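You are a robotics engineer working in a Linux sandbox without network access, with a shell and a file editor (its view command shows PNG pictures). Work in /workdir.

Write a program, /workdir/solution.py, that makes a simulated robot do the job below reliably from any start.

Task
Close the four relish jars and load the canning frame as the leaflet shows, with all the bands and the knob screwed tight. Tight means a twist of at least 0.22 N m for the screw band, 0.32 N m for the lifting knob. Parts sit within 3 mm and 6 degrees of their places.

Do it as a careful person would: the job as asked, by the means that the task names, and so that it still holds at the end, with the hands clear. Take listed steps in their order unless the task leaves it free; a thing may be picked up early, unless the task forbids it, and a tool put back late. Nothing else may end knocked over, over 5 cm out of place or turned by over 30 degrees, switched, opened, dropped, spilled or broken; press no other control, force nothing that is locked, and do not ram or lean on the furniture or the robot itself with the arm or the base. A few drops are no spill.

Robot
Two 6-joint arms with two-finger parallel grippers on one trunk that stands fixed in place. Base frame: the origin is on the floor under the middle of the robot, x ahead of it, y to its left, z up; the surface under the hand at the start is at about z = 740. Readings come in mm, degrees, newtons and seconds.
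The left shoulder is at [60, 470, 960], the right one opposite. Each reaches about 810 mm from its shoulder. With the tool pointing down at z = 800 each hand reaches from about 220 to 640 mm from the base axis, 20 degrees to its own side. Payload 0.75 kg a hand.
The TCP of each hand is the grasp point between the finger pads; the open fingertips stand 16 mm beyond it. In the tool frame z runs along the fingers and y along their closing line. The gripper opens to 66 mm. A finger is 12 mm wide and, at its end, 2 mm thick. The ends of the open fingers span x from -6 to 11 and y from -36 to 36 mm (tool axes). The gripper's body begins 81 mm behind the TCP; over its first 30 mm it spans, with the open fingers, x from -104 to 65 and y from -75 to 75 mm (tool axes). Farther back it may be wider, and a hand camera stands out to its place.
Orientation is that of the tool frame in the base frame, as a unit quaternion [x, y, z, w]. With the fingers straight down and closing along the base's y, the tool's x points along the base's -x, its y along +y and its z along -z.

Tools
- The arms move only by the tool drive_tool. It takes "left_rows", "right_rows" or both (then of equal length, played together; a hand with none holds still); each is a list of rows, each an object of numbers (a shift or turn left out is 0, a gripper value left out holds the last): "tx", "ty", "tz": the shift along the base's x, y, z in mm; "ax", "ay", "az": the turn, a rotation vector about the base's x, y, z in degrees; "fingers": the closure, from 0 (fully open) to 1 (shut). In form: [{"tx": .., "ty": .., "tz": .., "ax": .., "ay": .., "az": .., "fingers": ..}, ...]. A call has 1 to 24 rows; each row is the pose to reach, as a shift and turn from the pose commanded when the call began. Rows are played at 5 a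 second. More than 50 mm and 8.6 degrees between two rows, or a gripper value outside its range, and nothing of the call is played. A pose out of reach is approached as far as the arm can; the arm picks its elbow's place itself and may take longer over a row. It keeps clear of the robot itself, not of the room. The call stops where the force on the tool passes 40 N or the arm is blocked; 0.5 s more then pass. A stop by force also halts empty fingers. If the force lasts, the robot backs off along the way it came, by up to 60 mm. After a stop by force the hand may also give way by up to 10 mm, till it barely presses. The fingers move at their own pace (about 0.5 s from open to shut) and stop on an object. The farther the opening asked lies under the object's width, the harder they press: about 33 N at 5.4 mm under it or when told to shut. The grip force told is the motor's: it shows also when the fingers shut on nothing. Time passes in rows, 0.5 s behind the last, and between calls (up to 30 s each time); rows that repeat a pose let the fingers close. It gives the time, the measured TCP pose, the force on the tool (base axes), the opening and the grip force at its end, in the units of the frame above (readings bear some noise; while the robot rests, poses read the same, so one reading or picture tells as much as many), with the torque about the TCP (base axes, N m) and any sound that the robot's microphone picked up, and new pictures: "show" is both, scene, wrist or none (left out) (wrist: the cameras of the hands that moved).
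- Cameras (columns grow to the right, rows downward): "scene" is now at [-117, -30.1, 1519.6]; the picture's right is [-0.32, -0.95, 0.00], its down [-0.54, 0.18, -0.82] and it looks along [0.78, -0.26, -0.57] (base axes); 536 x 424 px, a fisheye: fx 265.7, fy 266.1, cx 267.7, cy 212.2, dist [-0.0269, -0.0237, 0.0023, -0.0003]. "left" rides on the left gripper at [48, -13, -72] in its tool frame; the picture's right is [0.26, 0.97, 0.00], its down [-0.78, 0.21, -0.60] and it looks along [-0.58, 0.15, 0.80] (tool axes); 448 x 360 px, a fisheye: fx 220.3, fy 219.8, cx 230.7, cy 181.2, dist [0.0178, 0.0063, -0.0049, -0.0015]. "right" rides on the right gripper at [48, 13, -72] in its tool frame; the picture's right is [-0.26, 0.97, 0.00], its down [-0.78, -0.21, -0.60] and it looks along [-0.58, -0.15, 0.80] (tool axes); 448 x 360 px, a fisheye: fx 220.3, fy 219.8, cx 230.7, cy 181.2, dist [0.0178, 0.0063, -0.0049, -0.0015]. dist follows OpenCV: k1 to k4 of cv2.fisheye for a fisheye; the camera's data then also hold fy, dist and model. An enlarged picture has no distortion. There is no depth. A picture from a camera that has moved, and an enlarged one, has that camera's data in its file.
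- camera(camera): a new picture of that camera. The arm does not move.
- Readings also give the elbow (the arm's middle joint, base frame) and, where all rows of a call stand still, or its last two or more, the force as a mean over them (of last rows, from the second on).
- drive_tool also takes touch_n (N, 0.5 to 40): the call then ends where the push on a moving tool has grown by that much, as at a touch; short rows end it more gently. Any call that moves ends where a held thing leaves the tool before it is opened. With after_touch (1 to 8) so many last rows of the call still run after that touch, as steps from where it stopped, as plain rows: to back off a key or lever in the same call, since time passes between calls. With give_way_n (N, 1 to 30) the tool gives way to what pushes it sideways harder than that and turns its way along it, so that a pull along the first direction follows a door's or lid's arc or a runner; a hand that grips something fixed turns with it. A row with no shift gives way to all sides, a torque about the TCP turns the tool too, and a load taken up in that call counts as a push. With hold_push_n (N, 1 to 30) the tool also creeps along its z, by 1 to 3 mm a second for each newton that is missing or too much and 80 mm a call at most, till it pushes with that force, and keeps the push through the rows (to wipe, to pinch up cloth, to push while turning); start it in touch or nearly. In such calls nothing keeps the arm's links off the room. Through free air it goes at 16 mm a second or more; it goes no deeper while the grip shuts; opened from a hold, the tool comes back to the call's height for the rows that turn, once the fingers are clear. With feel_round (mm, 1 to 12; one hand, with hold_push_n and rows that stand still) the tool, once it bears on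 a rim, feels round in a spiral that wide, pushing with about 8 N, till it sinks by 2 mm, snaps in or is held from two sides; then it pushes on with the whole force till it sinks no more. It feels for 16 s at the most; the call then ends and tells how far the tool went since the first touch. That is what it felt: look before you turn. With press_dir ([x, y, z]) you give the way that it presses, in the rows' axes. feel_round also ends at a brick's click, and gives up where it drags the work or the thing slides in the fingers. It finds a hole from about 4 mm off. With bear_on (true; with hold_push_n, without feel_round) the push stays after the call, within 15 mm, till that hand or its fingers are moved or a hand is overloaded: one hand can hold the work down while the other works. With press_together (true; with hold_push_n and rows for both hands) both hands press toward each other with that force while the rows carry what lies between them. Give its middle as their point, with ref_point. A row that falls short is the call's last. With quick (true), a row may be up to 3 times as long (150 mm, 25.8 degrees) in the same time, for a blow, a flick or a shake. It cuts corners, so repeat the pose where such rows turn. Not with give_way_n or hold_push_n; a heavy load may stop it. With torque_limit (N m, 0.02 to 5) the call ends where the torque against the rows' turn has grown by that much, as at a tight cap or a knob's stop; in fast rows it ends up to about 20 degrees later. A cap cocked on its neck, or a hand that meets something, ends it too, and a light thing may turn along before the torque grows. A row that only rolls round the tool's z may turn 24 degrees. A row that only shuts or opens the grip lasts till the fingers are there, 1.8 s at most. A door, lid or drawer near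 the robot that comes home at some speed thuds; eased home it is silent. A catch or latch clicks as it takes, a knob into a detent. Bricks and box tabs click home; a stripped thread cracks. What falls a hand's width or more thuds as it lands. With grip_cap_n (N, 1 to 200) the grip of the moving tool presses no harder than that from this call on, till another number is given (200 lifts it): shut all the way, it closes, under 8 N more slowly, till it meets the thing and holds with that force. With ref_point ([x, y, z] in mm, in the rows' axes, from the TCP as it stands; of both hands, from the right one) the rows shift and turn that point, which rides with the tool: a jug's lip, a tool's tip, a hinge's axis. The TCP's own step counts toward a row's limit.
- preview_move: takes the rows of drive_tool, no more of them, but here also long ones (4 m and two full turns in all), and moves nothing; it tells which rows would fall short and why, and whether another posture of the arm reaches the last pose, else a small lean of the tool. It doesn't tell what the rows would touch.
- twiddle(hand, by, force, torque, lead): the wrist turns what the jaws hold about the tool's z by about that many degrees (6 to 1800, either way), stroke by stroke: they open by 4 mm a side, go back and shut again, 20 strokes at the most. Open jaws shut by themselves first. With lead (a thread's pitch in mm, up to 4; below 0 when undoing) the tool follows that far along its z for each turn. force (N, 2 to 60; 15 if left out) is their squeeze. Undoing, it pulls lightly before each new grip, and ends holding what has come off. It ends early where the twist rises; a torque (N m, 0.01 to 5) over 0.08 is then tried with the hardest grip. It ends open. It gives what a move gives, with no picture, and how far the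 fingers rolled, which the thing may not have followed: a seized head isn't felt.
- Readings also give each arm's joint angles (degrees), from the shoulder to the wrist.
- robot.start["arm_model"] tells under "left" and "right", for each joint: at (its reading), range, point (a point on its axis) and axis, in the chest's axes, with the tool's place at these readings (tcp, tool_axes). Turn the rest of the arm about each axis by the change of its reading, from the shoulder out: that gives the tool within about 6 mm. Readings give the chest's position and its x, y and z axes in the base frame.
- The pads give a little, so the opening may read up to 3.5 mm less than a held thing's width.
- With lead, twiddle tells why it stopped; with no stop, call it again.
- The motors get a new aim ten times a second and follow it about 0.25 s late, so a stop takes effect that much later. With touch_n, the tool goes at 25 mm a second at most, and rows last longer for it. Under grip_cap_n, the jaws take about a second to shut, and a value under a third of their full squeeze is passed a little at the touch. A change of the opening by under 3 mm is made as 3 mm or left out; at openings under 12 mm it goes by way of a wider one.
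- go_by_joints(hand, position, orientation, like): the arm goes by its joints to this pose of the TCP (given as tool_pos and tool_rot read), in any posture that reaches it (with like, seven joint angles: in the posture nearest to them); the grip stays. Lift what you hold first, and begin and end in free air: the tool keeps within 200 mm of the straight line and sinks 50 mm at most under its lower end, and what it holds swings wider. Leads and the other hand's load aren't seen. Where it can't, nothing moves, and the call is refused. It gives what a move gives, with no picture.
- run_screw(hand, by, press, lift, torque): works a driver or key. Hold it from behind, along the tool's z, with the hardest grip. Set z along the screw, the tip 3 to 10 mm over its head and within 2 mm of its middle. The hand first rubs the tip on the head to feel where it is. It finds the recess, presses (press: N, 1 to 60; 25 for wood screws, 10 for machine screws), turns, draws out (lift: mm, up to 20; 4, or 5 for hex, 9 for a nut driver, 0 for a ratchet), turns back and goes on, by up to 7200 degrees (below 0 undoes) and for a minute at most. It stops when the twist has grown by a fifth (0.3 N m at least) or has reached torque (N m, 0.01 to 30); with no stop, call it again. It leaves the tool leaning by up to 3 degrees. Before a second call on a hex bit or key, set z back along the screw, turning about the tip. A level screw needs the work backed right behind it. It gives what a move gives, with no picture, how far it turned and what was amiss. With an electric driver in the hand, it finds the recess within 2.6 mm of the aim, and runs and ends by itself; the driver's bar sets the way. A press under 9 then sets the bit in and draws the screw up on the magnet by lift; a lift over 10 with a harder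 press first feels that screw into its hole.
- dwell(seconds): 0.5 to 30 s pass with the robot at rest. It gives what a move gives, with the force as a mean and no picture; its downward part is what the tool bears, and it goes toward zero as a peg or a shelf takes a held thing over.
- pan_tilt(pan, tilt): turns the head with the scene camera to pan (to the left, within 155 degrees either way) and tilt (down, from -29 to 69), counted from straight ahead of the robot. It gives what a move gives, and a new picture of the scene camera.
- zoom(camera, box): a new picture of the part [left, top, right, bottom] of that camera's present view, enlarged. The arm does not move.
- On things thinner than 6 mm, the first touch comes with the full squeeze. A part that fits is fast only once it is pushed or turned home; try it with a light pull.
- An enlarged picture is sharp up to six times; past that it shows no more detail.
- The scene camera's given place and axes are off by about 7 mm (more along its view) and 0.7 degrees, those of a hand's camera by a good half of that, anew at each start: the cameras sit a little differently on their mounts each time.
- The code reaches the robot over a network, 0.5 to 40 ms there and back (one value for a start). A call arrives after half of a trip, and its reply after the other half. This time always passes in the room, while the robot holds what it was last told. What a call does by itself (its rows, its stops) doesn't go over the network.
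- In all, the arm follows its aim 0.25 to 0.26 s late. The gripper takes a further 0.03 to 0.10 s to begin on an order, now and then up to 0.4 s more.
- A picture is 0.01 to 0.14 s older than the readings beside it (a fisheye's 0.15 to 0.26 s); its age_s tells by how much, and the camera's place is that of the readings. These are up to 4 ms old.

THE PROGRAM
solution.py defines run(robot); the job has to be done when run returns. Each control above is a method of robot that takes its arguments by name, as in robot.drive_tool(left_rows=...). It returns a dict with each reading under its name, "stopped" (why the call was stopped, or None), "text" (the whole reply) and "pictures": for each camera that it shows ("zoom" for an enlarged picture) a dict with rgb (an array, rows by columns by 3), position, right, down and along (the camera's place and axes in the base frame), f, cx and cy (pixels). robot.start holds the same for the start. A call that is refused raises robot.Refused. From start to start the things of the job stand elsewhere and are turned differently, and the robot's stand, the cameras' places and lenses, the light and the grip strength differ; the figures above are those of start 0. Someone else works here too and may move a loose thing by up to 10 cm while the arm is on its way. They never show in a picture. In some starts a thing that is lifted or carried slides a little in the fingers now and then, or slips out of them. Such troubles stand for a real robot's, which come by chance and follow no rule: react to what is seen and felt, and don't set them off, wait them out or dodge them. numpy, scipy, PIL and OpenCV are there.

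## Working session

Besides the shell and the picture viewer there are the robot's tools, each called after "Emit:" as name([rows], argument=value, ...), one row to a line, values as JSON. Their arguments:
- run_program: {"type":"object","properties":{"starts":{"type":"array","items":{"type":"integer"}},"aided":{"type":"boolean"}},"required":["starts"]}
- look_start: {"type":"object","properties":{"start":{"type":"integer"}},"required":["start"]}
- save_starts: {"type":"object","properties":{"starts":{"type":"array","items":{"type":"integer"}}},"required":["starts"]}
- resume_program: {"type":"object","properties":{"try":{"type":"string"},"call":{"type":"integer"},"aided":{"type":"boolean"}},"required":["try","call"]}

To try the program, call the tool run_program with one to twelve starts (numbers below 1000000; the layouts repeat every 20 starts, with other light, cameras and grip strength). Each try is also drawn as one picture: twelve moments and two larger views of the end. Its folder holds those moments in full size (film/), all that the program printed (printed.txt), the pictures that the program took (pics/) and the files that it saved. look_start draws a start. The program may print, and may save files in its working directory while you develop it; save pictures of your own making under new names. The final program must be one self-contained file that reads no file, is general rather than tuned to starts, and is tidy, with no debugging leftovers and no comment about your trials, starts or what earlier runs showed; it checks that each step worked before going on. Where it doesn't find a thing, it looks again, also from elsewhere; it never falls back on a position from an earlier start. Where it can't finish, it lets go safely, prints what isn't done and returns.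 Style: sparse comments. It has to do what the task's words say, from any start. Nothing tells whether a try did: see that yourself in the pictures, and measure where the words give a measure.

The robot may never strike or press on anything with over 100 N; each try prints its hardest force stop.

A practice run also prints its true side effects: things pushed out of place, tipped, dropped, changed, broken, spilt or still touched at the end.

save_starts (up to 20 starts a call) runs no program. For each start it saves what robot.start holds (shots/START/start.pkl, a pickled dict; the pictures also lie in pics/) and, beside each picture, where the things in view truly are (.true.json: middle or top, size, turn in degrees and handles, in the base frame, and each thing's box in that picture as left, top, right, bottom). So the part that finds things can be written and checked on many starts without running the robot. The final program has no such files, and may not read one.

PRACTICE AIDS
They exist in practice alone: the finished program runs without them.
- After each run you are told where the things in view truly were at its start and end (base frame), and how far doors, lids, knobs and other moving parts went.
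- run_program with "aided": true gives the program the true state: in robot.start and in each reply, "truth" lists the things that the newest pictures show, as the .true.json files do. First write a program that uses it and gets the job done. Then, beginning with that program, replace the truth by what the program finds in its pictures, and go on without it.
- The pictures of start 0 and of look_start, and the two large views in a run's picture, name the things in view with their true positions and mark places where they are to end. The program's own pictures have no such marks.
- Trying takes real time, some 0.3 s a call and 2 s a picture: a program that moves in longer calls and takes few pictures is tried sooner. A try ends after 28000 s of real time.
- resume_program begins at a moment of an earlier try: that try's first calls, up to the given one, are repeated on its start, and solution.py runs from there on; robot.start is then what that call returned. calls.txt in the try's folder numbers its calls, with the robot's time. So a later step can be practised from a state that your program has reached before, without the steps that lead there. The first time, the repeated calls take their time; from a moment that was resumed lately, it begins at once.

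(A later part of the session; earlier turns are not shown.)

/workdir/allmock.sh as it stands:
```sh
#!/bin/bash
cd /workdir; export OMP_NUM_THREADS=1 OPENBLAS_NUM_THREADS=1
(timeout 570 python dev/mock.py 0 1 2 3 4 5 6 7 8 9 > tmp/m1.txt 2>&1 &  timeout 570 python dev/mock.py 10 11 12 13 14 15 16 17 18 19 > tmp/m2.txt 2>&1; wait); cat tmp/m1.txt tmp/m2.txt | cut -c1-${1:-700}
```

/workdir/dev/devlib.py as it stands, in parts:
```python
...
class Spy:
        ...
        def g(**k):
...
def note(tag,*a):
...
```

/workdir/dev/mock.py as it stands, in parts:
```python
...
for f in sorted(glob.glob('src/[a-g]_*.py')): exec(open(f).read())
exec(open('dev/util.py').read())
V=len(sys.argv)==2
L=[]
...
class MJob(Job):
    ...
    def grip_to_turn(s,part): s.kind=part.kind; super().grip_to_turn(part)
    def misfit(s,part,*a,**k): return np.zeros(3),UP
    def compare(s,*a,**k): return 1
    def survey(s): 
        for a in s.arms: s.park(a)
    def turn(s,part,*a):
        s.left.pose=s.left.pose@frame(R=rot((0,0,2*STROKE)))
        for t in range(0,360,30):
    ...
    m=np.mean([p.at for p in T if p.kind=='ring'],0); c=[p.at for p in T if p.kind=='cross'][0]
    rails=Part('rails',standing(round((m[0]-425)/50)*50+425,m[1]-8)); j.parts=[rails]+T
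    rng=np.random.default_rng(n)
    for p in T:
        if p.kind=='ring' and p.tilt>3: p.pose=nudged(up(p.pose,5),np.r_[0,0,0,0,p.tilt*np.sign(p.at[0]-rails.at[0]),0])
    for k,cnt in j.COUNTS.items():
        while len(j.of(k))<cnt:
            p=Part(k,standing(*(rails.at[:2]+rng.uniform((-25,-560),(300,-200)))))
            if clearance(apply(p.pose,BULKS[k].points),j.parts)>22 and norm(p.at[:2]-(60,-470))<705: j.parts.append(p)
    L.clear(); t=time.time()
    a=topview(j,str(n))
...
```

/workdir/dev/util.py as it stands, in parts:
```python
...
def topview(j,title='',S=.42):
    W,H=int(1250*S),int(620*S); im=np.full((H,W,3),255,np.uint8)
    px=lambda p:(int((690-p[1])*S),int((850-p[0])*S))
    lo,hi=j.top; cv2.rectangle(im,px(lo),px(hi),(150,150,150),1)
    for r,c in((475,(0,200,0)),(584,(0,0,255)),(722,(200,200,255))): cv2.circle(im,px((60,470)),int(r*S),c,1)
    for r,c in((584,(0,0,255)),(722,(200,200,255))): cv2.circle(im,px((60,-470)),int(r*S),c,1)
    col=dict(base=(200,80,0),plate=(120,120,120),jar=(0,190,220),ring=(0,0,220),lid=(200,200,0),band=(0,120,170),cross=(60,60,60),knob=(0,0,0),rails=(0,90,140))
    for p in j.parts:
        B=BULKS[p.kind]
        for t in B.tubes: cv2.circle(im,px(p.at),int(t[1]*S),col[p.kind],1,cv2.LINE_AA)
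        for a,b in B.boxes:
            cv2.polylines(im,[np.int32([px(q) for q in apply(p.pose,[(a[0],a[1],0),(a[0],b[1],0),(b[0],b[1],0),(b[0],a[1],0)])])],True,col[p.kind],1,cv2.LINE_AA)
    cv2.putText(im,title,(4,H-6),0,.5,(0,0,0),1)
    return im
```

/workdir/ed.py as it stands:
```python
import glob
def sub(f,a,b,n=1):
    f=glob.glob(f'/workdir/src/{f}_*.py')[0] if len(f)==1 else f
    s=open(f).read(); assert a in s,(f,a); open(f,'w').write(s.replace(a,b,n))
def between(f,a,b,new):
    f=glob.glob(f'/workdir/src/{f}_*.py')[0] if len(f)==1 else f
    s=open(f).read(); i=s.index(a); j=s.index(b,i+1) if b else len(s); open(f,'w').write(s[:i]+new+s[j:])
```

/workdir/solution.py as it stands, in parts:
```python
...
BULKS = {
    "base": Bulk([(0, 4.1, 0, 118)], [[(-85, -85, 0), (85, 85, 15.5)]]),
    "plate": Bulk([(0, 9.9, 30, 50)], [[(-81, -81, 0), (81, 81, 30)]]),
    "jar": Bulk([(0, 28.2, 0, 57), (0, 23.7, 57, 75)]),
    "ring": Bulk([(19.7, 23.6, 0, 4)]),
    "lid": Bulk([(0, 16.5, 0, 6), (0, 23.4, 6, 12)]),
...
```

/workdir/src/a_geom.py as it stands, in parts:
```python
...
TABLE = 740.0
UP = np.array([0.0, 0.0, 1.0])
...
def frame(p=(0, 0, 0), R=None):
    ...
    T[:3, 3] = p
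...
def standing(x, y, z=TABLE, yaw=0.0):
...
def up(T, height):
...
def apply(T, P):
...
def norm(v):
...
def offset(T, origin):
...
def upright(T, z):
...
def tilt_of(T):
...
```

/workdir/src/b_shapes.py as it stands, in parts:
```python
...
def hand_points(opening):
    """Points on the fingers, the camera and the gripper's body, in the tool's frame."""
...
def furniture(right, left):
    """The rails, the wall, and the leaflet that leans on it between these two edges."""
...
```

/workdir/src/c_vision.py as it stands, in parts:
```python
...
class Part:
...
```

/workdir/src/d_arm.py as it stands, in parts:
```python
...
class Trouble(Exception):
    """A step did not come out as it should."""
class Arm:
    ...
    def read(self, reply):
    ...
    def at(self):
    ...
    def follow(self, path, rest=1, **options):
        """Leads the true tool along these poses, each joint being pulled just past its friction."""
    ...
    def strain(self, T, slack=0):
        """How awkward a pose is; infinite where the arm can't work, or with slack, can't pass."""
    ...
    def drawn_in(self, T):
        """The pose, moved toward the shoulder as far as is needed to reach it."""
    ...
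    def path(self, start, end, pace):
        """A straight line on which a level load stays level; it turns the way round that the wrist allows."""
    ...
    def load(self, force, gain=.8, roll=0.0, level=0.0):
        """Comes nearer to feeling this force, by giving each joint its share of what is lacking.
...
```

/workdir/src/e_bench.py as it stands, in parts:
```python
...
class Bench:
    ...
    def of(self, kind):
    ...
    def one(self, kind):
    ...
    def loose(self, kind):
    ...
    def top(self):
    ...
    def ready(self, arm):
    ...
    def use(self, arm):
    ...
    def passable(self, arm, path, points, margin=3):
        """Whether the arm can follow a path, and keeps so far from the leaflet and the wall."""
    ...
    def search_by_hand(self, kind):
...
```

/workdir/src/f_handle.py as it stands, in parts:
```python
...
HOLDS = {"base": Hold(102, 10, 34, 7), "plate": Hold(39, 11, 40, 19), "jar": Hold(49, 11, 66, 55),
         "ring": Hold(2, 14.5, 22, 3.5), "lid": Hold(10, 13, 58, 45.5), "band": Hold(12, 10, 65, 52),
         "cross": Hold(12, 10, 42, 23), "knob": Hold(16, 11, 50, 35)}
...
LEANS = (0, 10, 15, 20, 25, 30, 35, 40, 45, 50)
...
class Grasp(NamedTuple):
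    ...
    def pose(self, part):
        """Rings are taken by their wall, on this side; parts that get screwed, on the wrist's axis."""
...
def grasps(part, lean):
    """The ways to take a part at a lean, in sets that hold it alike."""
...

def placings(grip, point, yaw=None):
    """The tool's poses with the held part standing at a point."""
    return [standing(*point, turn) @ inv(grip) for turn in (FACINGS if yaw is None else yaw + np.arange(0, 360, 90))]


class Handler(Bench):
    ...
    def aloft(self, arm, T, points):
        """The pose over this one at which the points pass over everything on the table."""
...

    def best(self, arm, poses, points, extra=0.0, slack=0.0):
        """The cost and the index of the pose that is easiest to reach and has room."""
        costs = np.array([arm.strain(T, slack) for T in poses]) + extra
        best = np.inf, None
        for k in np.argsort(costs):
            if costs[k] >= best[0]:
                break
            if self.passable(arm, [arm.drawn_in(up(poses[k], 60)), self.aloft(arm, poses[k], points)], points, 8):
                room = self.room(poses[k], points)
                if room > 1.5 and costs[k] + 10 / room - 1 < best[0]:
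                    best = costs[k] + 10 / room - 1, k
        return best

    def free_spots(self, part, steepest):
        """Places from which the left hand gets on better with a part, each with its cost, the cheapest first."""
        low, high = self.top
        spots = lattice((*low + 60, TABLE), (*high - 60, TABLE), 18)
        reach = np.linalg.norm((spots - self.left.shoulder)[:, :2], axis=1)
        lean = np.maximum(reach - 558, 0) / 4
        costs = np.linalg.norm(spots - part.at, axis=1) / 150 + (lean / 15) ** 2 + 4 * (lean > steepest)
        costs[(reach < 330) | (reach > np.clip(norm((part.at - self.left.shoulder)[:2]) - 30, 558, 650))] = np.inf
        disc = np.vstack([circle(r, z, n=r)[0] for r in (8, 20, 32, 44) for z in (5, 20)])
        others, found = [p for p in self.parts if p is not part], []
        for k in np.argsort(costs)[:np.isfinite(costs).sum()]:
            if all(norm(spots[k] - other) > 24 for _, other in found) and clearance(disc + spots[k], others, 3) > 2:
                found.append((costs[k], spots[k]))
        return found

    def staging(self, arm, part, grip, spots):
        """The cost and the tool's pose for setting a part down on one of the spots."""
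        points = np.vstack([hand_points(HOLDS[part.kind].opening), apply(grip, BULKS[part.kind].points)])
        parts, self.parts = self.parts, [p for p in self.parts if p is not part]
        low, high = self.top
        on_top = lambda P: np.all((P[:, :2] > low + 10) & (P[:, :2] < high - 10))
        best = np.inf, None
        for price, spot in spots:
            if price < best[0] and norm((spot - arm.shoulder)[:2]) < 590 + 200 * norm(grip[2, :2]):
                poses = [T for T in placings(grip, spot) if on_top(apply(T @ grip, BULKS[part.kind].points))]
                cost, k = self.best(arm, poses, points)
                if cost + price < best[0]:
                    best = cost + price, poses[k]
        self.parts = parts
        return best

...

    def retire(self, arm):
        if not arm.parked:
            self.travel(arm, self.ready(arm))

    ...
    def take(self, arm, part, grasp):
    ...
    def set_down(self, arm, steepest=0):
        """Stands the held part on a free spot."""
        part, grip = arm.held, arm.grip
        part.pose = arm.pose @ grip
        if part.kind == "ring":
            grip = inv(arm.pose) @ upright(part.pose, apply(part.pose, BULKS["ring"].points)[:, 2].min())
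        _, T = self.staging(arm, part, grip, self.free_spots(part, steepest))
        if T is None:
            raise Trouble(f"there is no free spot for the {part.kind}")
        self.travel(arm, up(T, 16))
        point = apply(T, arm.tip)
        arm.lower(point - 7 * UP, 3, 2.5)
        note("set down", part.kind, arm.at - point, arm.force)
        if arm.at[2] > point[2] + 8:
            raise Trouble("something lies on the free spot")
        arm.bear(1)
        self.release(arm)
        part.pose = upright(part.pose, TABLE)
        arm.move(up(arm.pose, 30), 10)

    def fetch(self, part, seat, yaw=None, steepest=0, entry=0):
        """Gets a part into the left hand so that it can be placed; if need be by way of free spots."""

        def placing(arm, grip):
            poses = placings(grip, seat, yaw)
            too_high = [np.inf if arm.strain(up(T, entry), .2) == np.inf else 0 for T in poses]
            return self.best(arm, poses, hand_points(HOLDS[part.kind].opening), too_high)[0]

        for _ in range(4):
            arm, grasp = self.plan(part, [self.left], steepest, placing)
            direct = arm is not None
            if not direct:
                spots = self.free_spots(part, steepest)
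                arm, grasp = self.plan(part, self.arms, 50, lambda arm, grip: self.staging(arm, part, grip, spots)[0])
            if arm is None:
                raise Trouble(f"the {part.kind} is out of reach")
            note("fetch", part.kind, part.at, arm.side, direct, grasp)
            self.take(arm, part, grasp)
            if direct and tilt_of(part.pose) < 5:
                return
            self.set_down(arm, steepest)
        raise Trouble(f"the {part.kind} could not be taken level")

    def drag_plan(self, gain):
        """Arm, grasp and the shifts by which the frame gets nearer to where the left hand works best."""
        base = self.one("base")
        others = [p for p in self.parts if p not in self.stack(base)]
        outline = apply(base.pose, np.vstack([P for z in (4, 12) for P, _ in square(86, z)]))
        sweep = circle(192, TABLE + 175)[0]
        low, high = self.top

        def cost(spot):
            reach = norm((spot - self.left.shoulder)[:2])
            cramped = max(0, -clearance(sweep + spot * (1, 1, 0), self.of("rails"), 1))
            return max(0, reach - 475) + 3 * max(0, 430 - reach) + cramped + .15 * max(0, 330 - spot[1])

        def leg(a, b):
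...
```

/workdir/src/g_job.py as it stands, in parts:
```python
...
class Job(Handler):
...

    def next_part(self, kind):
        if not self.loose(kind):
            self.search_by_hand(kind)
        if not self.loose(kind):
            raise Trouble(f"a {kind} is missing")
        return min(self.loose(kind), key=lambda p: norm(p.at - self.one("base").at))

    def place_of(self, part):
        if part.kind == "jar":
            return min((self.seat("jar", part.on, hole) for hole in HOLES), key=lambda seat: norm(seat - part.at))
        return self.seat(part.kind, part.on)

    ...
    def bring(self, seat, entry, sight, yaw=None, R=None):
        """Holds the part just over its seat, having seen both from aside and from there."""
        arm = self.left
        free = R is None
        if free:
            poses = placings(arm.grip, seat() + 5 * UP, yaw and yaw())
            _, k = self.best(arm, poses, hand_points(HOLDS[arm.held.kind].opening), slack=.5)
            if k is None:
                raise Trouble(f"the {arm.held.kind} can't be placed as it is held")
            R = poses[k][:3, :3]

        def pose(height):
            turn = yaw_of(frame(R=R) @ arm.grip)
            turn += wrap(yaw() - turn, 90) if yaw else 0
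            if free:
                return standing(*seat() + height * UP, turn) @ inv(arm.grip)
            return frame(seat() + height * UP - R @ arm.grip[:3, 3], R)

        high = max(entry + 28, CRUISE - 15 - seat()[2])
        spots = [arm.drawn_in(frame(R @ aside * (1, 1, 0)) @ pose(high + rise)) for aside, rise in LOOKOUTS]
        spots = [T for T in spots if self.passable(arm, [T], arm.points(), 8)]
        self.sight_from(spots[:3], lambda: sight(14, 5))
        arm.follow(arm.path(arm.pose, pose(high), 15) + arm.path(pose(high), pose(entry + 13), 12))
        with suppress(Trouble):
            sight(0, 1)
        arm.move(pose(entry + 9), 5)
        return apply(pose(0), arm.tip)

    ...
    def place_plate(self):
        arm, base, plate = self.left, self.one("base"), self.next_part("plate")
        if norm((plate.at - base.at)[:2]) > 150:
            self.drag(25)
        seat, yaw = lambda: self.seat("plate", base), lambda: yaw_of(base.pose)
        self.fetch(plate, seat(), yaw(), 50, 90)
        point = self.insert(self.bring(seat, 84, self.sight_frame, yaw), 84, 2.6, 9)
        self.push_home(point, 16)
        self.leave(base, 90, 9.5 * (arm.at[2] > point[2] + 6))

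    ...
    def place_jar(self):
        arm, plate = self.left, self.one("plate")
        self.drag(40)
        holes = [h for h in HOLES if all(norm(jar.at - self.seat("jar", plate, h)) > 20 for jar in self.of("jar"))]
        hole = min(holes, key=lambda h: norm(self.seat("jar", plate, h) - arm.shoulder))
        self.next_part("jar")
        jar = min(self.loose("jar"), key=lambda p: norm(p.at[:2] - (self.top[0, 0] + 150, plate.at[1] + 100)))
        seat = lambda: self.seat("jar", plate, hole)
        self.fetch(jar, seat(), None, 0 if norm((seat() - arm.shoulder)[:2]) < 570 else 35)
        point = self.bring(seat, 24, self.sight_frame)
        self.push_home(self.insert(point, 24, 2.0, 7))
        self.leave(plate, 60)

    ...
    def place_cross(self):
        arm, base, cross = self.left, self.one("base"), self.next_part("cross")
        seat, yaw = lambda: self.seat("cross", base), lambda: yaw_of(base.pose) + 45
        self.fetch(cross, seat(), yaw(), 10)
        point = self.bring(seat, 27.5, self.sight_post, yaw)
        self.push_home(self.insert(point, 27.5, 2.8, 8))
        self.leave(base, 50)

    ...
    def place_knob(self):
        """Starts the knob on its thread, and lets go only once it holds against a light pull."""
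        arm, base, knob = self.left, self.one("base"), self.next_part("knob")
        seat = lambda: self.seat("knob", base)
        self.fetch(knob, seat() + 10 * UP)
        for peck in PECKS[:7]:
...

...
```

```bash
cd /workdir; python - <<'E'
from ed import *
m='dev/mock.py'
sub(m,"j.parts=[rails]+T\n","""j.parts=[rails]+T
    LEAF={18:-65,19:-76,3:-132,5:-79,7:-94,8:-57,0:-81,1:-114,10:-65,11:-126,14:-76,15:-96}; mid=LEAF.get(n,-90)
    for f in sorted(glob.glob('runs/*/ck/begun.pkl')):
        if f>'runs/063' and int(f.split('start')[1].split('/')[0])%20==n:
            d=pickle.load(open(f,'rb')); e=np.mean([p['pose'][:3,3] for p in d['parts'] if p['kind']=='ring'],0)-m
            rails.pose=standing(*([p['pose'][:3,3] for p in d['parts'] if p['kind']=='rails'][0]-e)[:2])
            if d.get('leaflet'): mid=np.mean(d['leaflet'][0])
    rails.bulk=furniture(mid-219,mid+219)
""")
sub(m,"    def misfit(s,part,*a,**k): return np.zeros(3),UP\n","""    tries=0
    def misfit(s,part,*a,**k):
        if part.kind=='plate': s.tries+=1; return 9*UP*(s.tries<3),UP
        return np.zeros(3),UP
    def swivel(s,*a): s.dragging=True; super().swivel(*a); s.dragging=False; L.append(f'swivel{180-tilt_of(s.left.pose):.0f}')
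""")
sub('dev/util.py','B=BULKS[p.kind]','B=p.bulk')
E
./allmock.sh 420
```

```text
0 [425.  40.] 79s sw480,420,570,560,400,500 sw480,420,570,560,400,500 DRAGl35>665 p25 DRAGl25>535 swivel0 j0 j0 DRAGl0>449 jL10 j0 jL30 j0 r0 r0 r0 r0 rL15 r0 rL25 r0 lR15 l20 lR15 l20 lR15 l20 lR15 l20 bR15 b20 bR15 b20 bR15 b20 bR25 b15 cR30 cL20 c10 kR15 kL20 k0 [486. 327.]
1 [424.  -5.] 75s sw480,420,570,560,400,500 sw480,420,570,560,400,500 DRAGr25>717 p45 DRAGl45>607 swivel0 j0 j10 j20 j25 DRAGl20>469 r0 r0 r0 r0 rL15 r0 rR20 rL15 r0 lR20 l15 lR20 l15 lR20 l15 lR20 l15 bR20 b15 bR20 b15 bR20 b15 bR20 b15 cR35 cL20 c10 kR20 kL15 k0 [509. 335.]
2 [425.  56.] 67s sw480,420,570,560,400,500 sw480,420,570,560,400,500 p35 DRAGl35>570 swivel0 j0 j0 DRAGl0>531 j0 DRAGl0>474 jL30 j0 r0 r0 r0 rL25 r0 lR15 l20 lR15 l20 lR15 l20 lR15 l20 bR15 b25 bR15 b20 bR15 b20 bR15 b20 cR30 cL25 c10 kR15 kL20 k0 [516. 340.]
3 [423. 138.] 18s sw480,420,570,560,400,500 sw480,420,570,560,400,500 DRAGl40>681 p30 DRAGl30>542 swivel0 j0 j0 j10 DRAGl0>471 jL40 j0 !!the ring is out of reach [524. 388.]
4 [425. 134.] 61s sw480,420,570,560,400,500 sw480,420,570,560,400,500 DRAGl30>636 p20 DRAGl20>517 swivel0 j0 j0 DRAGl0>474 jL15 j0 jL35 j0 r0 r0 r0 rL15 r0 r0 lR0 l20 lR0 l20 lR30 l15 lR0 l20 bR0 b20 bR10 b20 bR0 b20 bR30 b15 cR30 cL25 c10 kR35 kL10 k0 [525. 380.]
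5 [425. 199.] 52s sw480,420,570,560,400,500 sw480,420,570,560,400,500 DRAGl15>594 p10 DRAGl10>513 swivel0 j0 j0 j0 j0 DRAGl10>468 rL15 r0 rL15 r0 rL15 r0 r0 r0 l15 lR0 l10 lR10 l10 lR0 l10 b25 bR0 b15 bR0 b15 bR20 b10 cR35 c10 kR10 k0 [527. 434.]
6 [375.  83.] 68s sw480,420,520,560,400,500 sw480,420,520,560,400,500 DRAGl30>619 p15 DRAGl20>506 swivel0 j0 j0 DRAGl0>457 j0 j0 r0 r0 r0 rL15 r0 rL15 r0 lR10 l15 lR10 l15 lR10 l15 lR10 l15 bR10 b15 bR10 b15 bR10 b15 bR10 b15 cR25 c10 kR25 k0 [495. 330.]
7 [424. 146.] 9s sw480,420,570,560,400,500 sw480,420,570,560,400,500 DRAGl25>625 p15 DRAGl25>544 swivel0 j0 DRAGl0>493 j0 jL15 j0 jL30 [('from', ([729., 433., 825.]), ([ -10.,   46., -161.]), 574, 9), ('start', ([725., 433., 945.]), ([  -8.,   63., -164.]), 590, 9), ('end', ([527., 298., 945.]), ([ 24., 106.,  54.]), 577, 9), ('T', ([527., 298., 813.]), ([23., 89., 46.]), 555, 9)]['place_jar', 'fetch', 'set_down', 't
8 [425.  -4.] 77s sw480,420,570,560,400,500 sw480,420,570,560,400,500 DRAGr30>714 p45 DRAGl40>569 swivel0 j0 j0 j10 DRAGl10>472 jL35 j0 r0 r0 rL10 r0 rL20 r0 rL35 r0 lR20 l15 lR20 l15 lR20 l15 lR20 l15 bR20 b15 bR20 b15 bR20 b15 bR25 b15 cR35 cL20 c10 kR20 kL15 k0 [511. 332.]
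9 [425.  56.] 61s sw480,420,570,560,400,500 sw480,420,570,560,400,500 p40 DRAGl40>567 swivel0 j0 j0 j10 DRAGl10>469 jL20 j0 r0 r0 r0 r0 r0 rL20 r0 lR15 l20 lR15 l20 lR15 l20 lR30 l15 bR15 b20 bR15 b20 bR15 b20 bR20 b20 cR30 cL20 c10 kR15 kL20 k0 [514. 354.]
10 [424. 146.] 58s sw480,420,570,560,400,500 sw480,420,570,560,400,500 DRAGl25>612 p15 DRAGl10>558 swivel0 j0 DRAGl0>522 j0 j0 DRAGl0>470 jL10 j0 r0 rL15 r0 r0 r0 r0 l15 lR35 l10 lR0 l15 lR10 l15 bR10 b15 bR0 b15 bR25 b15 bR0 b15 cR35 cL20 c10 kR0 kL15 k0 [522. 386.]
11 [324.  49.] 68s sw480,420,470,435,400,500 sw480,420,470,560,400,500 DRAGr15>596 p10 DRAGl15>468 swivel0 j0 j0 j0 j0 r0 r0 r0 r0 r0 r0 r0 lR0 l10 lR0 l10 lR0 l10 lR0 l10 bR0 b10 bR0 b10 bR0 b10 bR10 b10 cR15 c10 kR10 k0 [477. 257.]
12 [325.  41.] 69s sw480,420,470,510,400,500 sw480,420,470,560,400,500 DRAGr15>620 p15 DRAGl15>510 swivel0 j0 j0 j0 j0 DRAGl0>455 r0 r0 r0 r0 rR10 r0 lR0 l10 lR0 l10 lR0 l10 lR0 l10 bR0 b10 bR0 b10 bR0 b10 bR0 b10 cR10 c10 kR10 k0 [492. 328.]
13 [375.  84.] 54s sw480,420,520,560,400,500 sw480,420,520,560,400,500 DRAGr30>619 p15 DRAGl20>509 swivel0 j0 j0 j0 DRAGl0>475 jL15 j0 r0 r0 r0 r0 r0 l25 l15 lR10 l15 lR10 l15 bR20 b10 bR10 b15 bR10 b15 bR10 b15 cR25 c10 kR25 k0 [513. 328.]
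14 [324.  -0.] 80s sw480,420,470,435,400,500 sw480,420,470,560,400,500 DRAGr0>657 p25 DRAGl30>467 swivel0 j0 j0 j0 j0 r0 r0 r0 r0 rR10 r0 lR0 l10 lR0 l10 lR0 l10 lR0 l10 bR0 b10 bR0 b10 bR0 b10 bR0 b10 cR10 c10 kR10 k0 [448. 210.]
15 [424.  99.] 65s sw480,420,570,560,400,500 sw480,420,570,560,400,500 DRAGl25>645 p25 DRAGl35>582 swivel0 j0 j0 j15 j20 DRAGl10>549 DRAGl0>469 r0 r0 r0 r0 rL15 r0 l25 lR20 l15 lR20 l15 lR20 l15 bR20 b20 bR20 b20 bR20 b20 bR20 b20 cR30 cL20 c10 kR20 kL20 k0 [528. 439.]
16 [375.  54.] 74s sw480,420,520,560,400,500 sw480,420,520,560,400,500 DRAGl25>642 p20 DRAGl20>527 swivel0 j0 j0 j0 DRAGl0>468 jL10 j0 r0 r0 r0 r0 r0 rL20 r0 lR10 l10 lR10 l10 lR10 l10 lR10 l10 bR10 b10 bR10 b10 bR10 b10 bR10 b10 cR30 c10 kR25 k0 [506. 329.]
17 [425.  44.] 68s sw480,420,570,560,400,500 sw480,420,570,560,400,500 DRAGr40>709 p40 DRAGl40>575 swivel0 j0 j0 DRAGl0>474 j0 jL35 j0 r0 r0 r0 r0 r0 r0 rL25 r0 lR15 l20 lR15 l20 lR15 l20 lR15 l20 bR15 b20 bR20 b20 bR25 b15 bR20 b20 cR30 cL20 c10 kR15 kL20 k0 [521. 358.]
```

```bash
cd /workdir; export OMP_NUM_THREADS=1 OPENBLAS_NUM_THREADS=1; (timeout 300 python dev/mock.py 18 19 | cut -c1-420) & python dev/mock.py 7 | tail -3 | cut -c1-900; wait; python - <<'E'
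import cv2,numpy as np
f=lambda n:cv2.resize(cv2.imread(f'tmp/lay{n}.png'),None,fx=1.4,fy=1.4,interpolation=cv2.INTER_CUBIC)
cv2.imwrite('tmp/a.png',np.vstack([np.hstack([f('3a'),f('3b')]),np.hstack([f('7a'),f('7b')])]))
E
```

```text
fetch jar [737. 431. 740.] left False Grasp(facing=np.int64(-15), lean=30, roll=180, side=0)
trouble the left arm has no way there
7 [424. 146.] 9s sw480,420,570,560,400,500 sw480,420,570,560,400,500 DRAGl25>625 p15 DRAGl25>544 swivel0 j0 DRAGl0>493 j0 jL15 j0 jL30 [('from', ([729., 433., 825.]), ([ -10.,   46., -161.]), 574, 9), ('start', ([725., 433., 945.]), ([  -8.,   63., -164.]), 590, 9), ('end', ([527., 298., 945.]), ([ 24., 106.,  54.]), 577, 9), ('T', ([527., 298., 813.]), ([23., 89., 46.]), 555, 9)]['place_jar', 'fetch', 'set_down', 'travel'] !!the left arm has no way there [552. 438.]
18 [425.  50.] 70s sw480,420,570,560,400,500 sw480,420,570,560,400,500 p45 DRAGl40>539 swivel0 j0 j0 DRAGl0>469 jL20 j0 jL50 j0 r0 r0 r0 r0 rL25 r0 lR20 l15 lR20 l15 lR20 l15 lR20 l15 bR20 b15 bR20 b15 bR20 b15 bR25 b15 cR35 cL15 c10 kR20 kL15 k0 [507. 328.]
19 [375.  96.] 56s sw480,420,520,560,400,500 sw480,420,520,560,400,500 p20 DRAGl20>504 swivel0 j0 j0 DRAGl0>461 j0 j0 r0 r0 r0 rL10 r0 r0 l20 lR0 l20 lR0 l20 lR0 l20 bR15 b10 bR0 b20 bR20 b10 bR0 b20 cR25 c10 kR25 k0 [500. 333.]
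```

View /workdir/tmp/a.png

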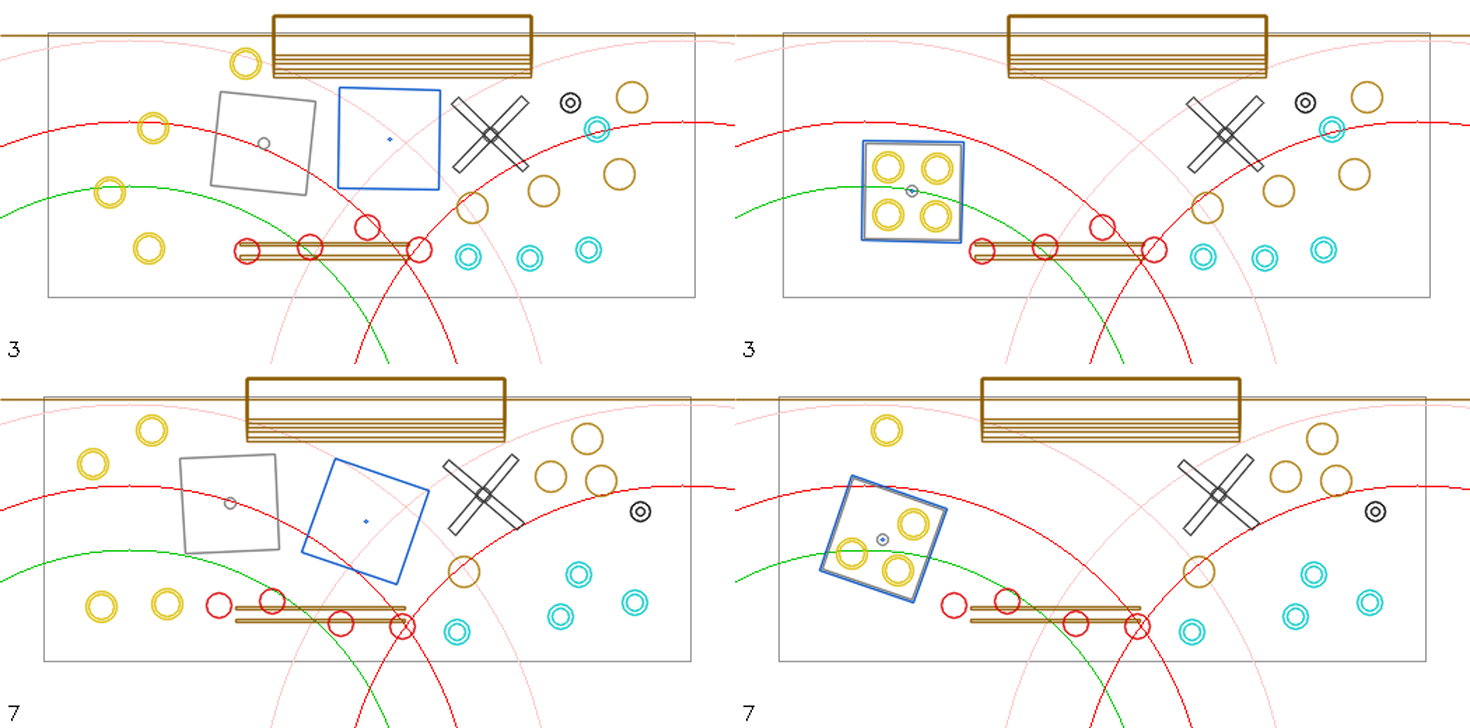

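```bash
cd /workdir; python - <<'E'
from ed import *
between('f','    def best(','    def free_spots','''    def route(self, arm, origin, T, points, load=None):
        """A way across the table from over one pose to over another; a jar stays level on it."""
        start, end = self.aloft(arm, origin, points), self.aloft(arm, T, points)
        middle = (start[:3, 3] + end[:3, 3]) / 2
        routes = [[], [up(start, 70), up(end, 70)]]
        routes += [[frame(middle + (-back, 0, rise), X[:3, :3])] for back in (0, 70) for rise in (0, 70)
                   for X in (start, end)]
        for stops in routes + [[self.ready(arm)]] * (load is None or load.kind != "jar"):
            stops = [start, *stops, end]
            way = [X for a, b in zip(stops, stops[1:]) for X in arm.path(a, b, 25 if load else 40)]
            if self.passable(arm, way, points):
                return way
        return None

    def best(self, arm, poses, points, extra=0.0, slack=0.0, carry=None):
        """The cost and the index of the pose that is easiest to reach and has room."""
        costs = np.array([arm.strain(T, slack) for T in poses]) + extra
        if carry:
            costs += [norm(offset(T, carry.origin)[3:]) / 500 for T in poses]
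        best = np.inf, None
        for k in np.argsort(costs):
            T = poses[k]
            if costs[k] >= best[0]:
                break
            if self.passable(arm, [arm.drawn_in(up(T, 60)), self.aloft(arm, T, points)], points, 8):
                room = self.room(T, points)
                if room > 1.5 and costs[k] + 10 / room - 1 < best[0] and (
                        not carry or self.route(arm, carry.origin, T, carry.points, carry.part)):
                    best = costs[k] + 10 / room - 1, k
        return best

''')
sub('f','''def placings(''','''class Carry(NamedTuple):
    """A part, how it lies in the hand, and the tool's pose from which it is carried."""
    part: Part
    grip: np.ndarray
    origin: np.ndarray

    @property
    def points(self):
        return np.vstack([hand_points(HOLDS[self.part.kind].opening), apply(self.grip, self.part.bulk.points)])


def placings(''')
between('f','    def staging(','    def retire(','''    def staging(self, arm, carry, spots):
        """The cost and the tool's pose for setting a part down on one of the spots."""
        part, grip, _ = carry
        parts, self.parts = self.parts, [p for p in self.parts if p is not part]
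        low, high = self.top
        on_top = lambda P: np.all((P[:, :2] > low + 10) & (P[:, :2] < high - 10))
        best = np.inf, None
        for price, spot in spots:
            if price < best[0] and norm((spot - arm.shoulder)[:2]) < 590 + 200 * norm(grip[2, :2]):
                poses = [T for T in placings(grip, spot) if on_top(apply(T @ grip, part.bulk.points))]
                cost, k = self.best(arm, poses, carry.points, carry=carry)
                if cost + price < best[0]:
                    best = cost + price, poses[k]
        self.parts = parts
        return best

    def plan(self, part, arms, steepest, then):
        """The cheapest arm and grasp, where then(arm, carry) prices what is to follow."""
        points, best = hand_points(HOLDS[part.kind].opening), (np.inf, None, None)
        for lean in (lean for lean in LEANS if lean <= steepest):
            price = (lean / 15) ** 2
            for arm in arms:
                for alike in grasps(part, lean) if price < best[0] else ():
                    cost, k = self.best(arm, [g.pose(part) for g in alike], points)
                    if cost + price < best[0]:
                        T = alike[k].pose(part)
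                        cost += price + then(arm, Carry(part, inv(T) @ upright(part.pose, part.at[2]), T))
                        if cost < best[0]:
                            best = cost, arm, alike[k]
        return best[1:]

    def travel(self, arm, T, opening=None):
        """Goes up, across and down to a pose."""
        self.use(arm)
        points = arm.points(max(arm.gap, opening or 0))
        way = self.route(arm, arm.pose, T, points, arm.held)
        if not way:
            raise Trouble(f"the {arm.side} arm has no way there")
        way += arm.path(way[-1], T, 22)
        rise = self.aloft(arm, arm.pose, points)[2, 3] - arm.pose[2, 3]
        if rise > 2:
            way = arm.path(arm.pose, up(arm.pose, rise), 18) + way
        arm.follow(way, fingers=None if opening is None else 1 - opening / 66)

''')
sub('f','self.staging(arm, part, grip, self.free_spots(part, steepest))','self.staging(arm, Carry(part, grip, arm.pose), self.free_spots(part, steepest))')
between('f','    def fetch(','    def drag_plan','''    def fetch(self, parts, seat, yaw=None, steepest=0, entry=0):
        """Gets one of the parts into the left hand so that it can be placed; if need be by way of free spots."""

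        def placing(arm, carry):
            poses = placings(carry.grip, seat, yaw)
            too_high = [np.inf if arm.strain(up(T, entry), .2) == np.inf else 0 for T in poses]
            return self.best(arm, poses, hand_points(HOLDS[carry.part.kind].opening), too_high, carry=carry)[0]

        for _ in range(4):
            for part in parts:
                arm, grasp = self.plan(part, [self.left], steepest, placing)
                direct = arm is not None
                if not direct:
                    spots = self.free_spots(part, steepest)
                    arm, grasp = self.plan(part, self.arms, 50, lambda arm, carry: self.staging(arm, carry, spots)[0])
                if arm:
                    break
            else:
                raise Trouble(f"the {part.kind} is out of reach")
            note("fetch", part.kind, part.at, arm.side, direct, grasp)
            self.take(arm, part, grasp)
            if direct and tilt_of(part.pose) < 5:
                return part
            self.set_down(arm, steepest)
            parts = [part]
        raise Trouble(f"the {part.kind} could not be taken level")

''')
sub('f','''            return max(0, reach - 475) + 3 * max(0, 430 - reach) + cramped + .15 * max(0, 330 - spot[1])
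''','''            crowded = sum(max(0, 150 - np.abs((p.at - spot) @ base.pose[:3, :2]).max()) for p in self.loose("ring"))
            return max(0, reach - 475) + 3 * max(0, 430 - reach) + cramped + crowded + .15 * max(0, 330 - spot[1])
''')
between('g','    def next_part(','    def place_of','''    def candidates(self, kind, near=None):
        """The loose parts of a kind, the nearest to the frame or to this point first."""
        if not self.loose(kind):
            self.search_by_hand(kind)
        if not self.loose(kind):
            raise Trouble(f"a {kind} is missing")
        near = self.one("base").at if near is None else near
        return sorted(self.loose(kind), key=lambda p: norm(p.at - near))

''')
sub('g','''            _, k = self.best(arm, poses, hand_points(HOLDS[arm.held.kind].opening), slack=.5)
''','''            _, k = self.best(arm, poses, hand_points(HOLDS[arm.held.kind].opening), slack=.5,
                             carry=Carry(arm.held, arm.grip, arm.pose))
''')
sub('g','self.next_part("plate")','self.candidates("plate")[0]'); sub('g','self.fetch(plate, seat()','self.fetch([plate], seat()')
between('g','        self.next_part("jar")','        point = self.bring(seat, 24','''        jars = self.candidates("jar", np.array([self.top[0, 0] + 150, plate.at[1] + 100, TABLE]))
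        seat = lambda: self.seat("jar", plate, hole)
        self.fetch(jars, seat(), None, 0 if norm((seat() - arm.shoulder)[:2]) < 570 else 35)
''')
for k in('ring','lid','band'): sub('g',f'self.next_part("{k}")',f'self.candidates("{k}")')
sub('g','arm, base, cross = self.left, self.one("base"), self.next_part("cross")','base = self.one("base")'); sub('g','self.fetch(cross,','self.fetch(self.candidates("cross"),')
sub('g','arm, base, knob = self.left, self.one("base"), self.next_part("knob")','arm, base = self.left, self.one("base")'); sub('g','self.fetch(knob, seat()','knob = self.fetch(self.candidates("knob"), seat()')
E
grep -n next_part src/*; sed -i 's/timeout 570/timeout 1100/g' allmock.sh; ./allmock.sh 420 | sed -E 's/sw[0-9,]+ //g'
```

```text
Still running in the background as job /tmp/bash_jobs.1000/45bbac482858 (pid 2944).
```

```bash
cat /tmp/bash_jobs.1000/45bbac482858/stdout /tmp/bash_jobs.1000/45bbac482858/stderr | cut -c1-330
```

```text
0 [425.  40.] 106s DRAGl35>673 p30 DRAGl30>544 swivel0 j0 j0 DRAGl0>443 jL10 j0 jL30 j0 r0 r0 r0 r0 rL15 r0 rL25 r0 lR15 l20 lR15 l20 lR15 l20 lR15 l20 bR15 b20 bR15 b20 bR15 b20 bR25 b15 cR30 cL25 c10 kR15 kL20 k0 [486. 347.]
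1 [424.  -5.] 132s pL20 p50 DRAGl50>647 swivel20 j10 j20 DRAGl20>601 j20 j25 DRAGl15>469 r0 r0 r0 r0 rL15 r0 rR20 rL15 r0 lR20 l15 lR20 l15 lR20 l15 lR20 l15 bR20 b15 bR20 b15 bR20 b15 bR20 b15 cR35 cL20 c10 kR20 kL15 k0 [509. 335.]
2 [425.  56.] 86s p35 DRAGl35>587 swivel0 j0 j0 DRAGl10>550 j10 DRAGl0>475 jL30 j0 r0 r0 r0 rL25 r0 lR15 l20 lR15 l20 lR15 l20 lR15 l20 bR15 b20 bR15 b20 bR15 b20 bR15 b20 cR30 cL25 c10 kR15 kL20 k0 [526. 380.]
3 [423. 138.] 45s p40 DRAGl40>542 swivel0 j0 j0 j10 DRAGl0>467 jL40 j0 r0 r0 rL10 r0 !!the ring is out of reach [524. 418.]
4 [425. 134.] 86s p30 DRAGl30>517 swivel0 j0 j0 DRAGl0>469 jL15 j0 jL35 j0 r0 r0 r0 rL15 r0 r0 lR0 l20 lR0 l20 lR30 l15 lR0 l20 bR0 b20 bR10 b20 bR0 b20 bR30 b15 cR30 cL25 c10 kR35 kL10 k0 [525. 410.]
5 [425. 199.] 60s p15 DRAGl15>513 swivel0 j0 j0 j0 DRAGl0>468 j0 rL15 r0 rL15 r0 rL15 r0 r0 r0 l15 lR0 l10 lR10 l10 lR0 l10 b25 bR0 b15 bR0 b15 bR20 b10 cR35 c10 kR10 k0 [527. 444.]
6 [375.  83.] 83s DRAGl30>633 p20 DRAGl20>506 swivel0 j0 j0 DRAGl0>439 j0 j0 r0 r0 r0 rL15 r0 rL15 r0 lR10 l15 lR10 l15 lR10 l15 lR10 l15 bR10 b15 bR10 b15 bR10 b15 bR10 b15 cR25 c10 kR25 k0 [485. 360.]
7 [424. 146.] 87s DRAGl25>625 p15 DRAGl25>546 swivel0 j0 DRAGl0>493 j0 jL15 j0 jL30 j0 DRAGl0>473 r0 r0 r0 r0 r0 r0 r0 l20 lR0 l15 lR0 l15 lR0 l15 bR0 b15 bR20 b15 bR30 b15 bR10 b15 cR30 cL25 c10 kR0 kL15 k0 [532. 448.]
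8 [425.  -4.] 101s DRAGr30>728 pL10 p45 DRAGl45>578 swivel0 j0 j0 j10 DRAGl0>472 jL35 j0 r0 r0 rL10 r0 rL20 r0 rL35 r0 lR20 l15 lR20 l15 lR20 l15 lR20 l15 bR20 b15 bR20 b15 bR20 b15 bR25 b15 cR35 cL20 c10 kR20 kL15 k0 [511. 332.]
9 [425.  56.] 89s p40 DRAGl40>567 swivel0 j0 j0 j10 DRAGl10>469 jL20 j0 r0 r0 r0 r0 r0 rL20 r0 lR15 l20 lR15 l20 lR15 l20 lR30 l15 bR15 b25 bR15 b20 bR15 b20 bR20 b20 cR30 cL25 c10 kR15 kL20 k0 [514. 354.]
10 [424. 146.] 69s DRAGl25>620 p15 DRAGl15>547 swivel0 j0 j0 DRAGl0>486 j0 jL10 j0 r0 rL15 r0 r0 r0 r0 l15 lR35 l10 lR0 l15 lR10 l15 bR10 b15 bR0 b15 bR25 b15 bR0 b15 cR35 cL25 c10 kR0 kL15 k0 [542. 406.]
11 [324.  49.] 91s DRAGr15>602 p10 DRAGl10>482 swivel0 j0 j0 j0 j0 DRAGl0>444 r0 r0 r0 r0 r0 r0 r0 lR0 l10 lR0 l10 lR0 l10 lR0 l10 bR0 b10 bR0 b10 bR0 b10 bR10 b10 cR15 c10 kR10 k0 [487. 347.]
12 [325.  41.] 93s DRAGr15>633 p20 DRAGl20>528 swivel0 j0 j0 j0 j10 DRAGl0>452 r0 r0 r0 r0 rR10 r0 lR0 l10 lR0 l10 lR0 l10 lR0 l10 bR0 b10 bR0 b10 bR0 b10 bR0 b10 cR10 c10 kR10 k0 [492. 338.]
13 [375.  84.] 72s DRAGl35>633 p20 DRAGl25>509 swivel0 j0 j0 j0 DRAGl0>467 jL15 j0 r0 r0 r0 r0 r0 l25 l15 lR10 l15 lR10 l15 bR20 b10 bR10 b15 bR10 b15 bR10 b15 cR25 c10 kR25 k0 [513. 358.]
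14 [324.  -0.] 108s p35 DRAGl35>487 swivel0 DRAGl0>450 j0 j0 j0 j0 r0 r0 r0 r0 rR10 r0 lR0 l10 lR0 l10 lR0 l10 lR0 l10 bR0 b10 bR0 b10 bR0 b10 bR0 b10 cR10 c10 kR10 k0 [468. 280.]
15 [424.  99.] 77s p30 DRAGl25>597 swivel0 j0 j10 j20 j25 DRAGl10>518 DRAGl0>468 r0 r0 r0 r0 rL15 r0 l25 lR20 l15 lR20 l15 lR20 l15 bR20 b20 bR20 b20 bR20 b20 bR20 b20 cR30 cL20 c10 kR20 kL20 k0 [528. 459.]
16 [375.  54.] 89s p25 DRAGl25>544 swivel0 j0 j0 j0 DRAGl0>467 jL10 j0 r0 r0 r0 r0 r0 rL20 r0 lR10 l10 lR10 l10 lR10 l10 lR10 l10 bR10 b10 bR10 b10 bR10 b10 bR10 b10 cR30 c10 kR25 k0 [516. 369.]
17 [425.  44.] 281s pL10 pL0 pL0 pL0 !!the plate could not be taken level [611. -22.]
18 [425.  50.] 89s p45 DRAGl40>539 swivel0 j0 j0 DRAGl0>469 jL20 j0 jL50 j0 r0 r0 r0 r0 rL25 r0 lR20 l15 lR20 l15 lR20 l15 lR20 l15 bR20 b15 bR20 b15 bR20 b15 bR25 b15 cR35 cL15 c10 kR20 kL15 k0 [507. 328.]
19 [375.  96.] 82s p20 DRAGl20>504 swivel0 j0 j0 DRAGl0>473 j0 j0 r0 r0 r0 rL10 r0 r0 l25 lR0 l20 lR0 l20 lR0 l20 bR15 b10 bR0 b20 bR20 b10 bR0 b20 cR25 c10 kR25 k0 [510. 323.]
```

```bash
cd /workdir; python - <<'E'
from ed import *
sub('f','for p in self.loose("ring"))','for p in rings)')
sub('f','''        low, high = self.top

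        def cost(spot):''','''        low, high = self.top
        rings = [] if self.loose("jar") else self.loose("ring")

        def cost(spot):''')
E
cat > tmp/t.py <<'E'
import sys,os; os.environ['DRY']='1'; sys.argv=['x','3']
exec(open('dev/mock.py').read())
for p in j.parts: print(p.kind,p.at,round(tilt_of(p.pose)),end='; ')
ring=min(j.of('ring'),key=lambda p:p.at[1]); print('\n',ring.pose)
P=hand_points(22)
for arm in j.arms:
  for lean in (0,10,15,20,25,30,35):
    r=[(round(j.room(g.pose(ring),P),1),round(arm.strain(g.pose(ring)),1),g.facing,g.roll,g.side) for al in grasps(ring,lean) for g in al if arm.strain(g.pose(ring))<np.inf]
    print(arm.side,lean,len(r),[tuple(map(float,x)) for x in sorted(r,reverse=True)[:3]])
E
python tmp/t.py
```

```text
3 [423. 138.] 1s sw480,420,570,560,400,500 sw480,420,570,560,400,500 [614.  28.]
rails [423.5 138.1 740. ] 0; base [614.  28. 740.] 0; plate [606. 242. 740.] 0; jar [742. 272. 740.] 0; ring [422. 270. 740.] 0; lid [ 412. -107.  740.] 0; jar [523. 503. 740.] 0; ring [430. 163. 748.] 0; lid [ 410. -211.  740.] 0; jar [631. 430. 740.] 0; ring [463.  65. 740.] 0; lid [ 425. -310.  740.] 0; jar [428. 436. 740.] 0; ring [425. -22. 748.] 0; lid [ 629. -325.  740.] 0; cross [ 621. -144.  740.] 0; band [ 497. -114.  740.] 0; band [ 554.19 -364.39  740.  ] 0; band [ 525.64 -235.87  740.  ] 0; band [ 684.   -385.06  740.  ] 0; knob [ 674.67 -280.08  740.  ] 0; 
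 [[  0.07   1.     0.   425.  ]
 [ -1.     0.07   0.   -22.  ]
 [  0.     0.     1.   748.  ]
 [  0.     0.     0.     1.  ]]
left 0 0 []
left 10 18 [(6.0, 1.3, -120.0, 0.0, 1.0), (6.0, 0.9, -45.0, 0.0, -1.0), (6.0, 0.9, -60.0, 0.0, 1.0)]
left 15 24 [(5.0, 0.9, -30.0, 0.0, 1.0), (5.0, 0.9, -120.0, 0.0, 1.0), (5.0, 0.8, -75.0, 0.0, -1.0)]
left 20 28 [(4.9, 1.0, -15.0, 0.0, 1.0), (4.9, 0.8, -90.0, 0.0, -1.0), (4.9, 0.6, -120.0, 0.0, 1.0)]
left 25 32 [(5.1, 1.7, -105.0, 0.0, -1.0), (5.1, 0.6, -120.0, 0.0, 1.0), (5.1, 0.5, -105.0, 0.0, 1.0)]
left 30 34 [(5.6, 1.4, 0.0, 0.0, 1.0), (5.6, 1.1, -105.0, 0.0, -1.0), (5.6, 0.7, -105.0, 0.0, 1.0)]
left 35 36 [(6.2, 1.3, -45.0, 0.0, -1.0), (6.2, 1.3, -60.0, 0.0, 1.0), (6.2, 1.1, 0.0, 0.0, 1.0)]
right 0 24 [(7.2, 1.3, -150.0, 0.0, -1.0), (7.2, 1.2, -105.0, 0.0, 1.0), (7.2, 1.0, -165.0, 0.0, -1.0)]
right 10 47 [(6.0, 2.1, -180.0, 0.0, -1.0), (6.0, 1.8, -75.0, 0.0, 1.0), (6.0, 1.1, 165.0, 0.0, -1.0)]
right 15 48 [(5.0, 1.8, 165.0, 0.0, -1.0), (5.0, 1.4, -60.0, 0.0, 1.0), (5.0, 0.7, 150.0, 0.0, -1.0)]
right 20 45 [(4.9, 1.4, 120.0, 0.0, 1.0), (4.9, 1.0, 150.0, 0.0, -1.0), (4.9, 0.8, -45.0, 0.0, 1.0)]
right 25 45 [(5.1, 1.5, 150.0, 0.0, -1.0), (5.1, 1.1, 120.0, 0.0, 1.0), (5.1, 1.1, -45.0, 0.0, 1.0)]
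right 30 47 [(5.6, 2.1, 150.0, 0.0, -1.0), (5.6, 1.5, -45.0, 0.0, 1.0), (5.6, 1.1, 120.0, 0.0, 1.0)]
right 35 39 [(6.2, 2.1, -45.0, 0.0, 1.0), (6.2, 2.0, 60.0, 0.0, 1.0), (6.2, 1.8, 30.0, 0.0, 1.0)]
```

```bash
cd /workdir; python - <<'E'
from ed import *
m='dev/mock.py'
sub(m,"    for k,cnt in j.COUNTS.items():\n","""    for f in sorted(glob.glob('runs/*/ck/begun.pkl')):
        if f>'runs/063' and int(f.split('start')[1].split('/')[0])%20==n:
            d=pickle.load(open(f,'rb'))
            if len(d['parts'])==21:
                j.parts=[Part(p['kind'],p['pose']) for p in d['parts']]; j.one('rails').bulk=rails.bulk
    for k,cnt in j.COUNTS.items():
""")
E
sed -i 's/ring=min(j.of(.ring.),key=lambda p:p.at\[1\])/ring=max(j.of("ring"),key=lambda p:p.at[1])/; s/^for p in j.parts:/for p in j.of("ring"):/' tmp/t.py; python tmp/t.py | head -14; export OMP_NUM_THREADS=1 OPENBLAS_NUM_THREADS=1; (timeout 500 python dev/mock.py 3 1 | cut -c1-420) & timeout 500 python dev/mock.py 17 8| cut -c1-420; wait
```

```text
3 [423. 138.] 1s sw480,420,570,560,400,500 sw480,420,570,560,400,500 [617.  34.]
ring [421.91 276.26 739.08] 0; ring [427.94 -18.13 747.62] 0; ring [431.06 168.81 747.81] 0; ring [465.43  70.58 739.28] 0; 
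 [[  1.    -0.     0.   421.91]
 [  0.     1.    -0.   276.26]
 [ -0.     0.     1.   739.08]
 [  0.     0.     0.     1.  ]]
left 0 44 [(0.3, 0.0, -15.0, 0.0, -1.0), (-0.5, 0.8, -165.0, 0.0, -1.0), (-0.5, 0.6, 90.0, 0.0, 1.0)]
left 10 87 [(0.3, 0.1, 0.0, 0.0, -1.0), (0.3, 0.0, 150.0, 180.0, -1.0), (0.1, 0.9, 0.0, 180.0, -1.0)]
left 15 88 [(0.1, 0.9, 15.0, 180.0, 1.0), (0.1, 0.5, 15.0, 0.0, -1.0), (0.0, 0.0, 150.0, 180.0, -1.0)]
left 20 82 [(0.5, 0.0, 165.0, 180.0, -1.0), (-0.3, 1.3, 15.0, 180.0, 1.0), (-0.4, 1.1, 15.0, 0.0, -1.0)]
left 25 78 [(0.4, 0.0, 165.0, 180.0, -1.0), (-0.6, 3.3, 0.0, 0.0, -1.0), (-0.7, 1.1, -90.0, 0.0, -1.0)]
left 30 71 [(0.2, 0.0, 165.0, 180.0, -1.0), (-0.7, 1.4, -90.0, 0.0, -1.0), (-0.8, 1.1, 90.0, 0.0, 1.0)]
left 35 64 [(-0.7, 1.8, -90.0, 0.0, -1.0), (-0.8, 1.1, 90.0, 0.0, 1.0), (-0.8, 0.3, 90.0, 180.0, -1.0)]
right 0 0 []
3 [423. 138.] 41s sw480,420,570,560,400,500 sw480,420,570,560,400,500 DRAGl40>679 p30 DRAGl30>530 swivel0 j0 j0 j0 DRAGl0>473 jL40 j0 DRAGl0>468 r0 r0 rL10 r0 !!the ring is out of reach [527. 434.]
1 [424.  -5.] 93s sw480,420,570,560,400,500 sw480,420,570,560,400,500 DRAGr25>716 p45 DRAGl45>614 swivel0 j0 j10 j25 j30 DRAGl20>467 r0 r0 r0 r0 rL20 r0 rR20 rL20 r0 lR20 l20 lR20 l20 lR20 l20 lR20 l20 bR20 b20 bR20 b20 bR20 b20 bR20 b20 cR35 cL20 c10 kR40 kL10 k0 [508. 336.]
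17 [425.  44.] 82s sw480,420,570,560,400,500 sw480,420,570,560,400,500 DRAGr40>709 p40 DRAGl40>575 swivel0 j0 j0 DRAGl0>474 j0 jL35 j0 r0 r0 r0 r0 r0 r0 rL25 r0 lR15 l20 lR15 l20 lR15 l20 lR15 l20 bR15 b20 bR20 b20 bR25 b15 bR20 b20 cR30 cL20 c10 kR15 kL20 k0 [521. 358.]
8 [425.  -4.] 92s sw480,420,570,560,400,500 sw480,420,570,560,400,500 DRAGr30>714 p45 DRAGl40>569 swivel0 j0 j0 j10 DRAGl10>472 jL35 j0 r0 r0 rL10 r0 rL20 r0 rL35 r0 lR20 l15 lR20 l15 lR20 l15 lR20 l15 bR20 b15 bR20 b15 bR20 b15 bR25 b15 cR35 cL20 c10 kR20 kL15 k0 [511. 332.]
```

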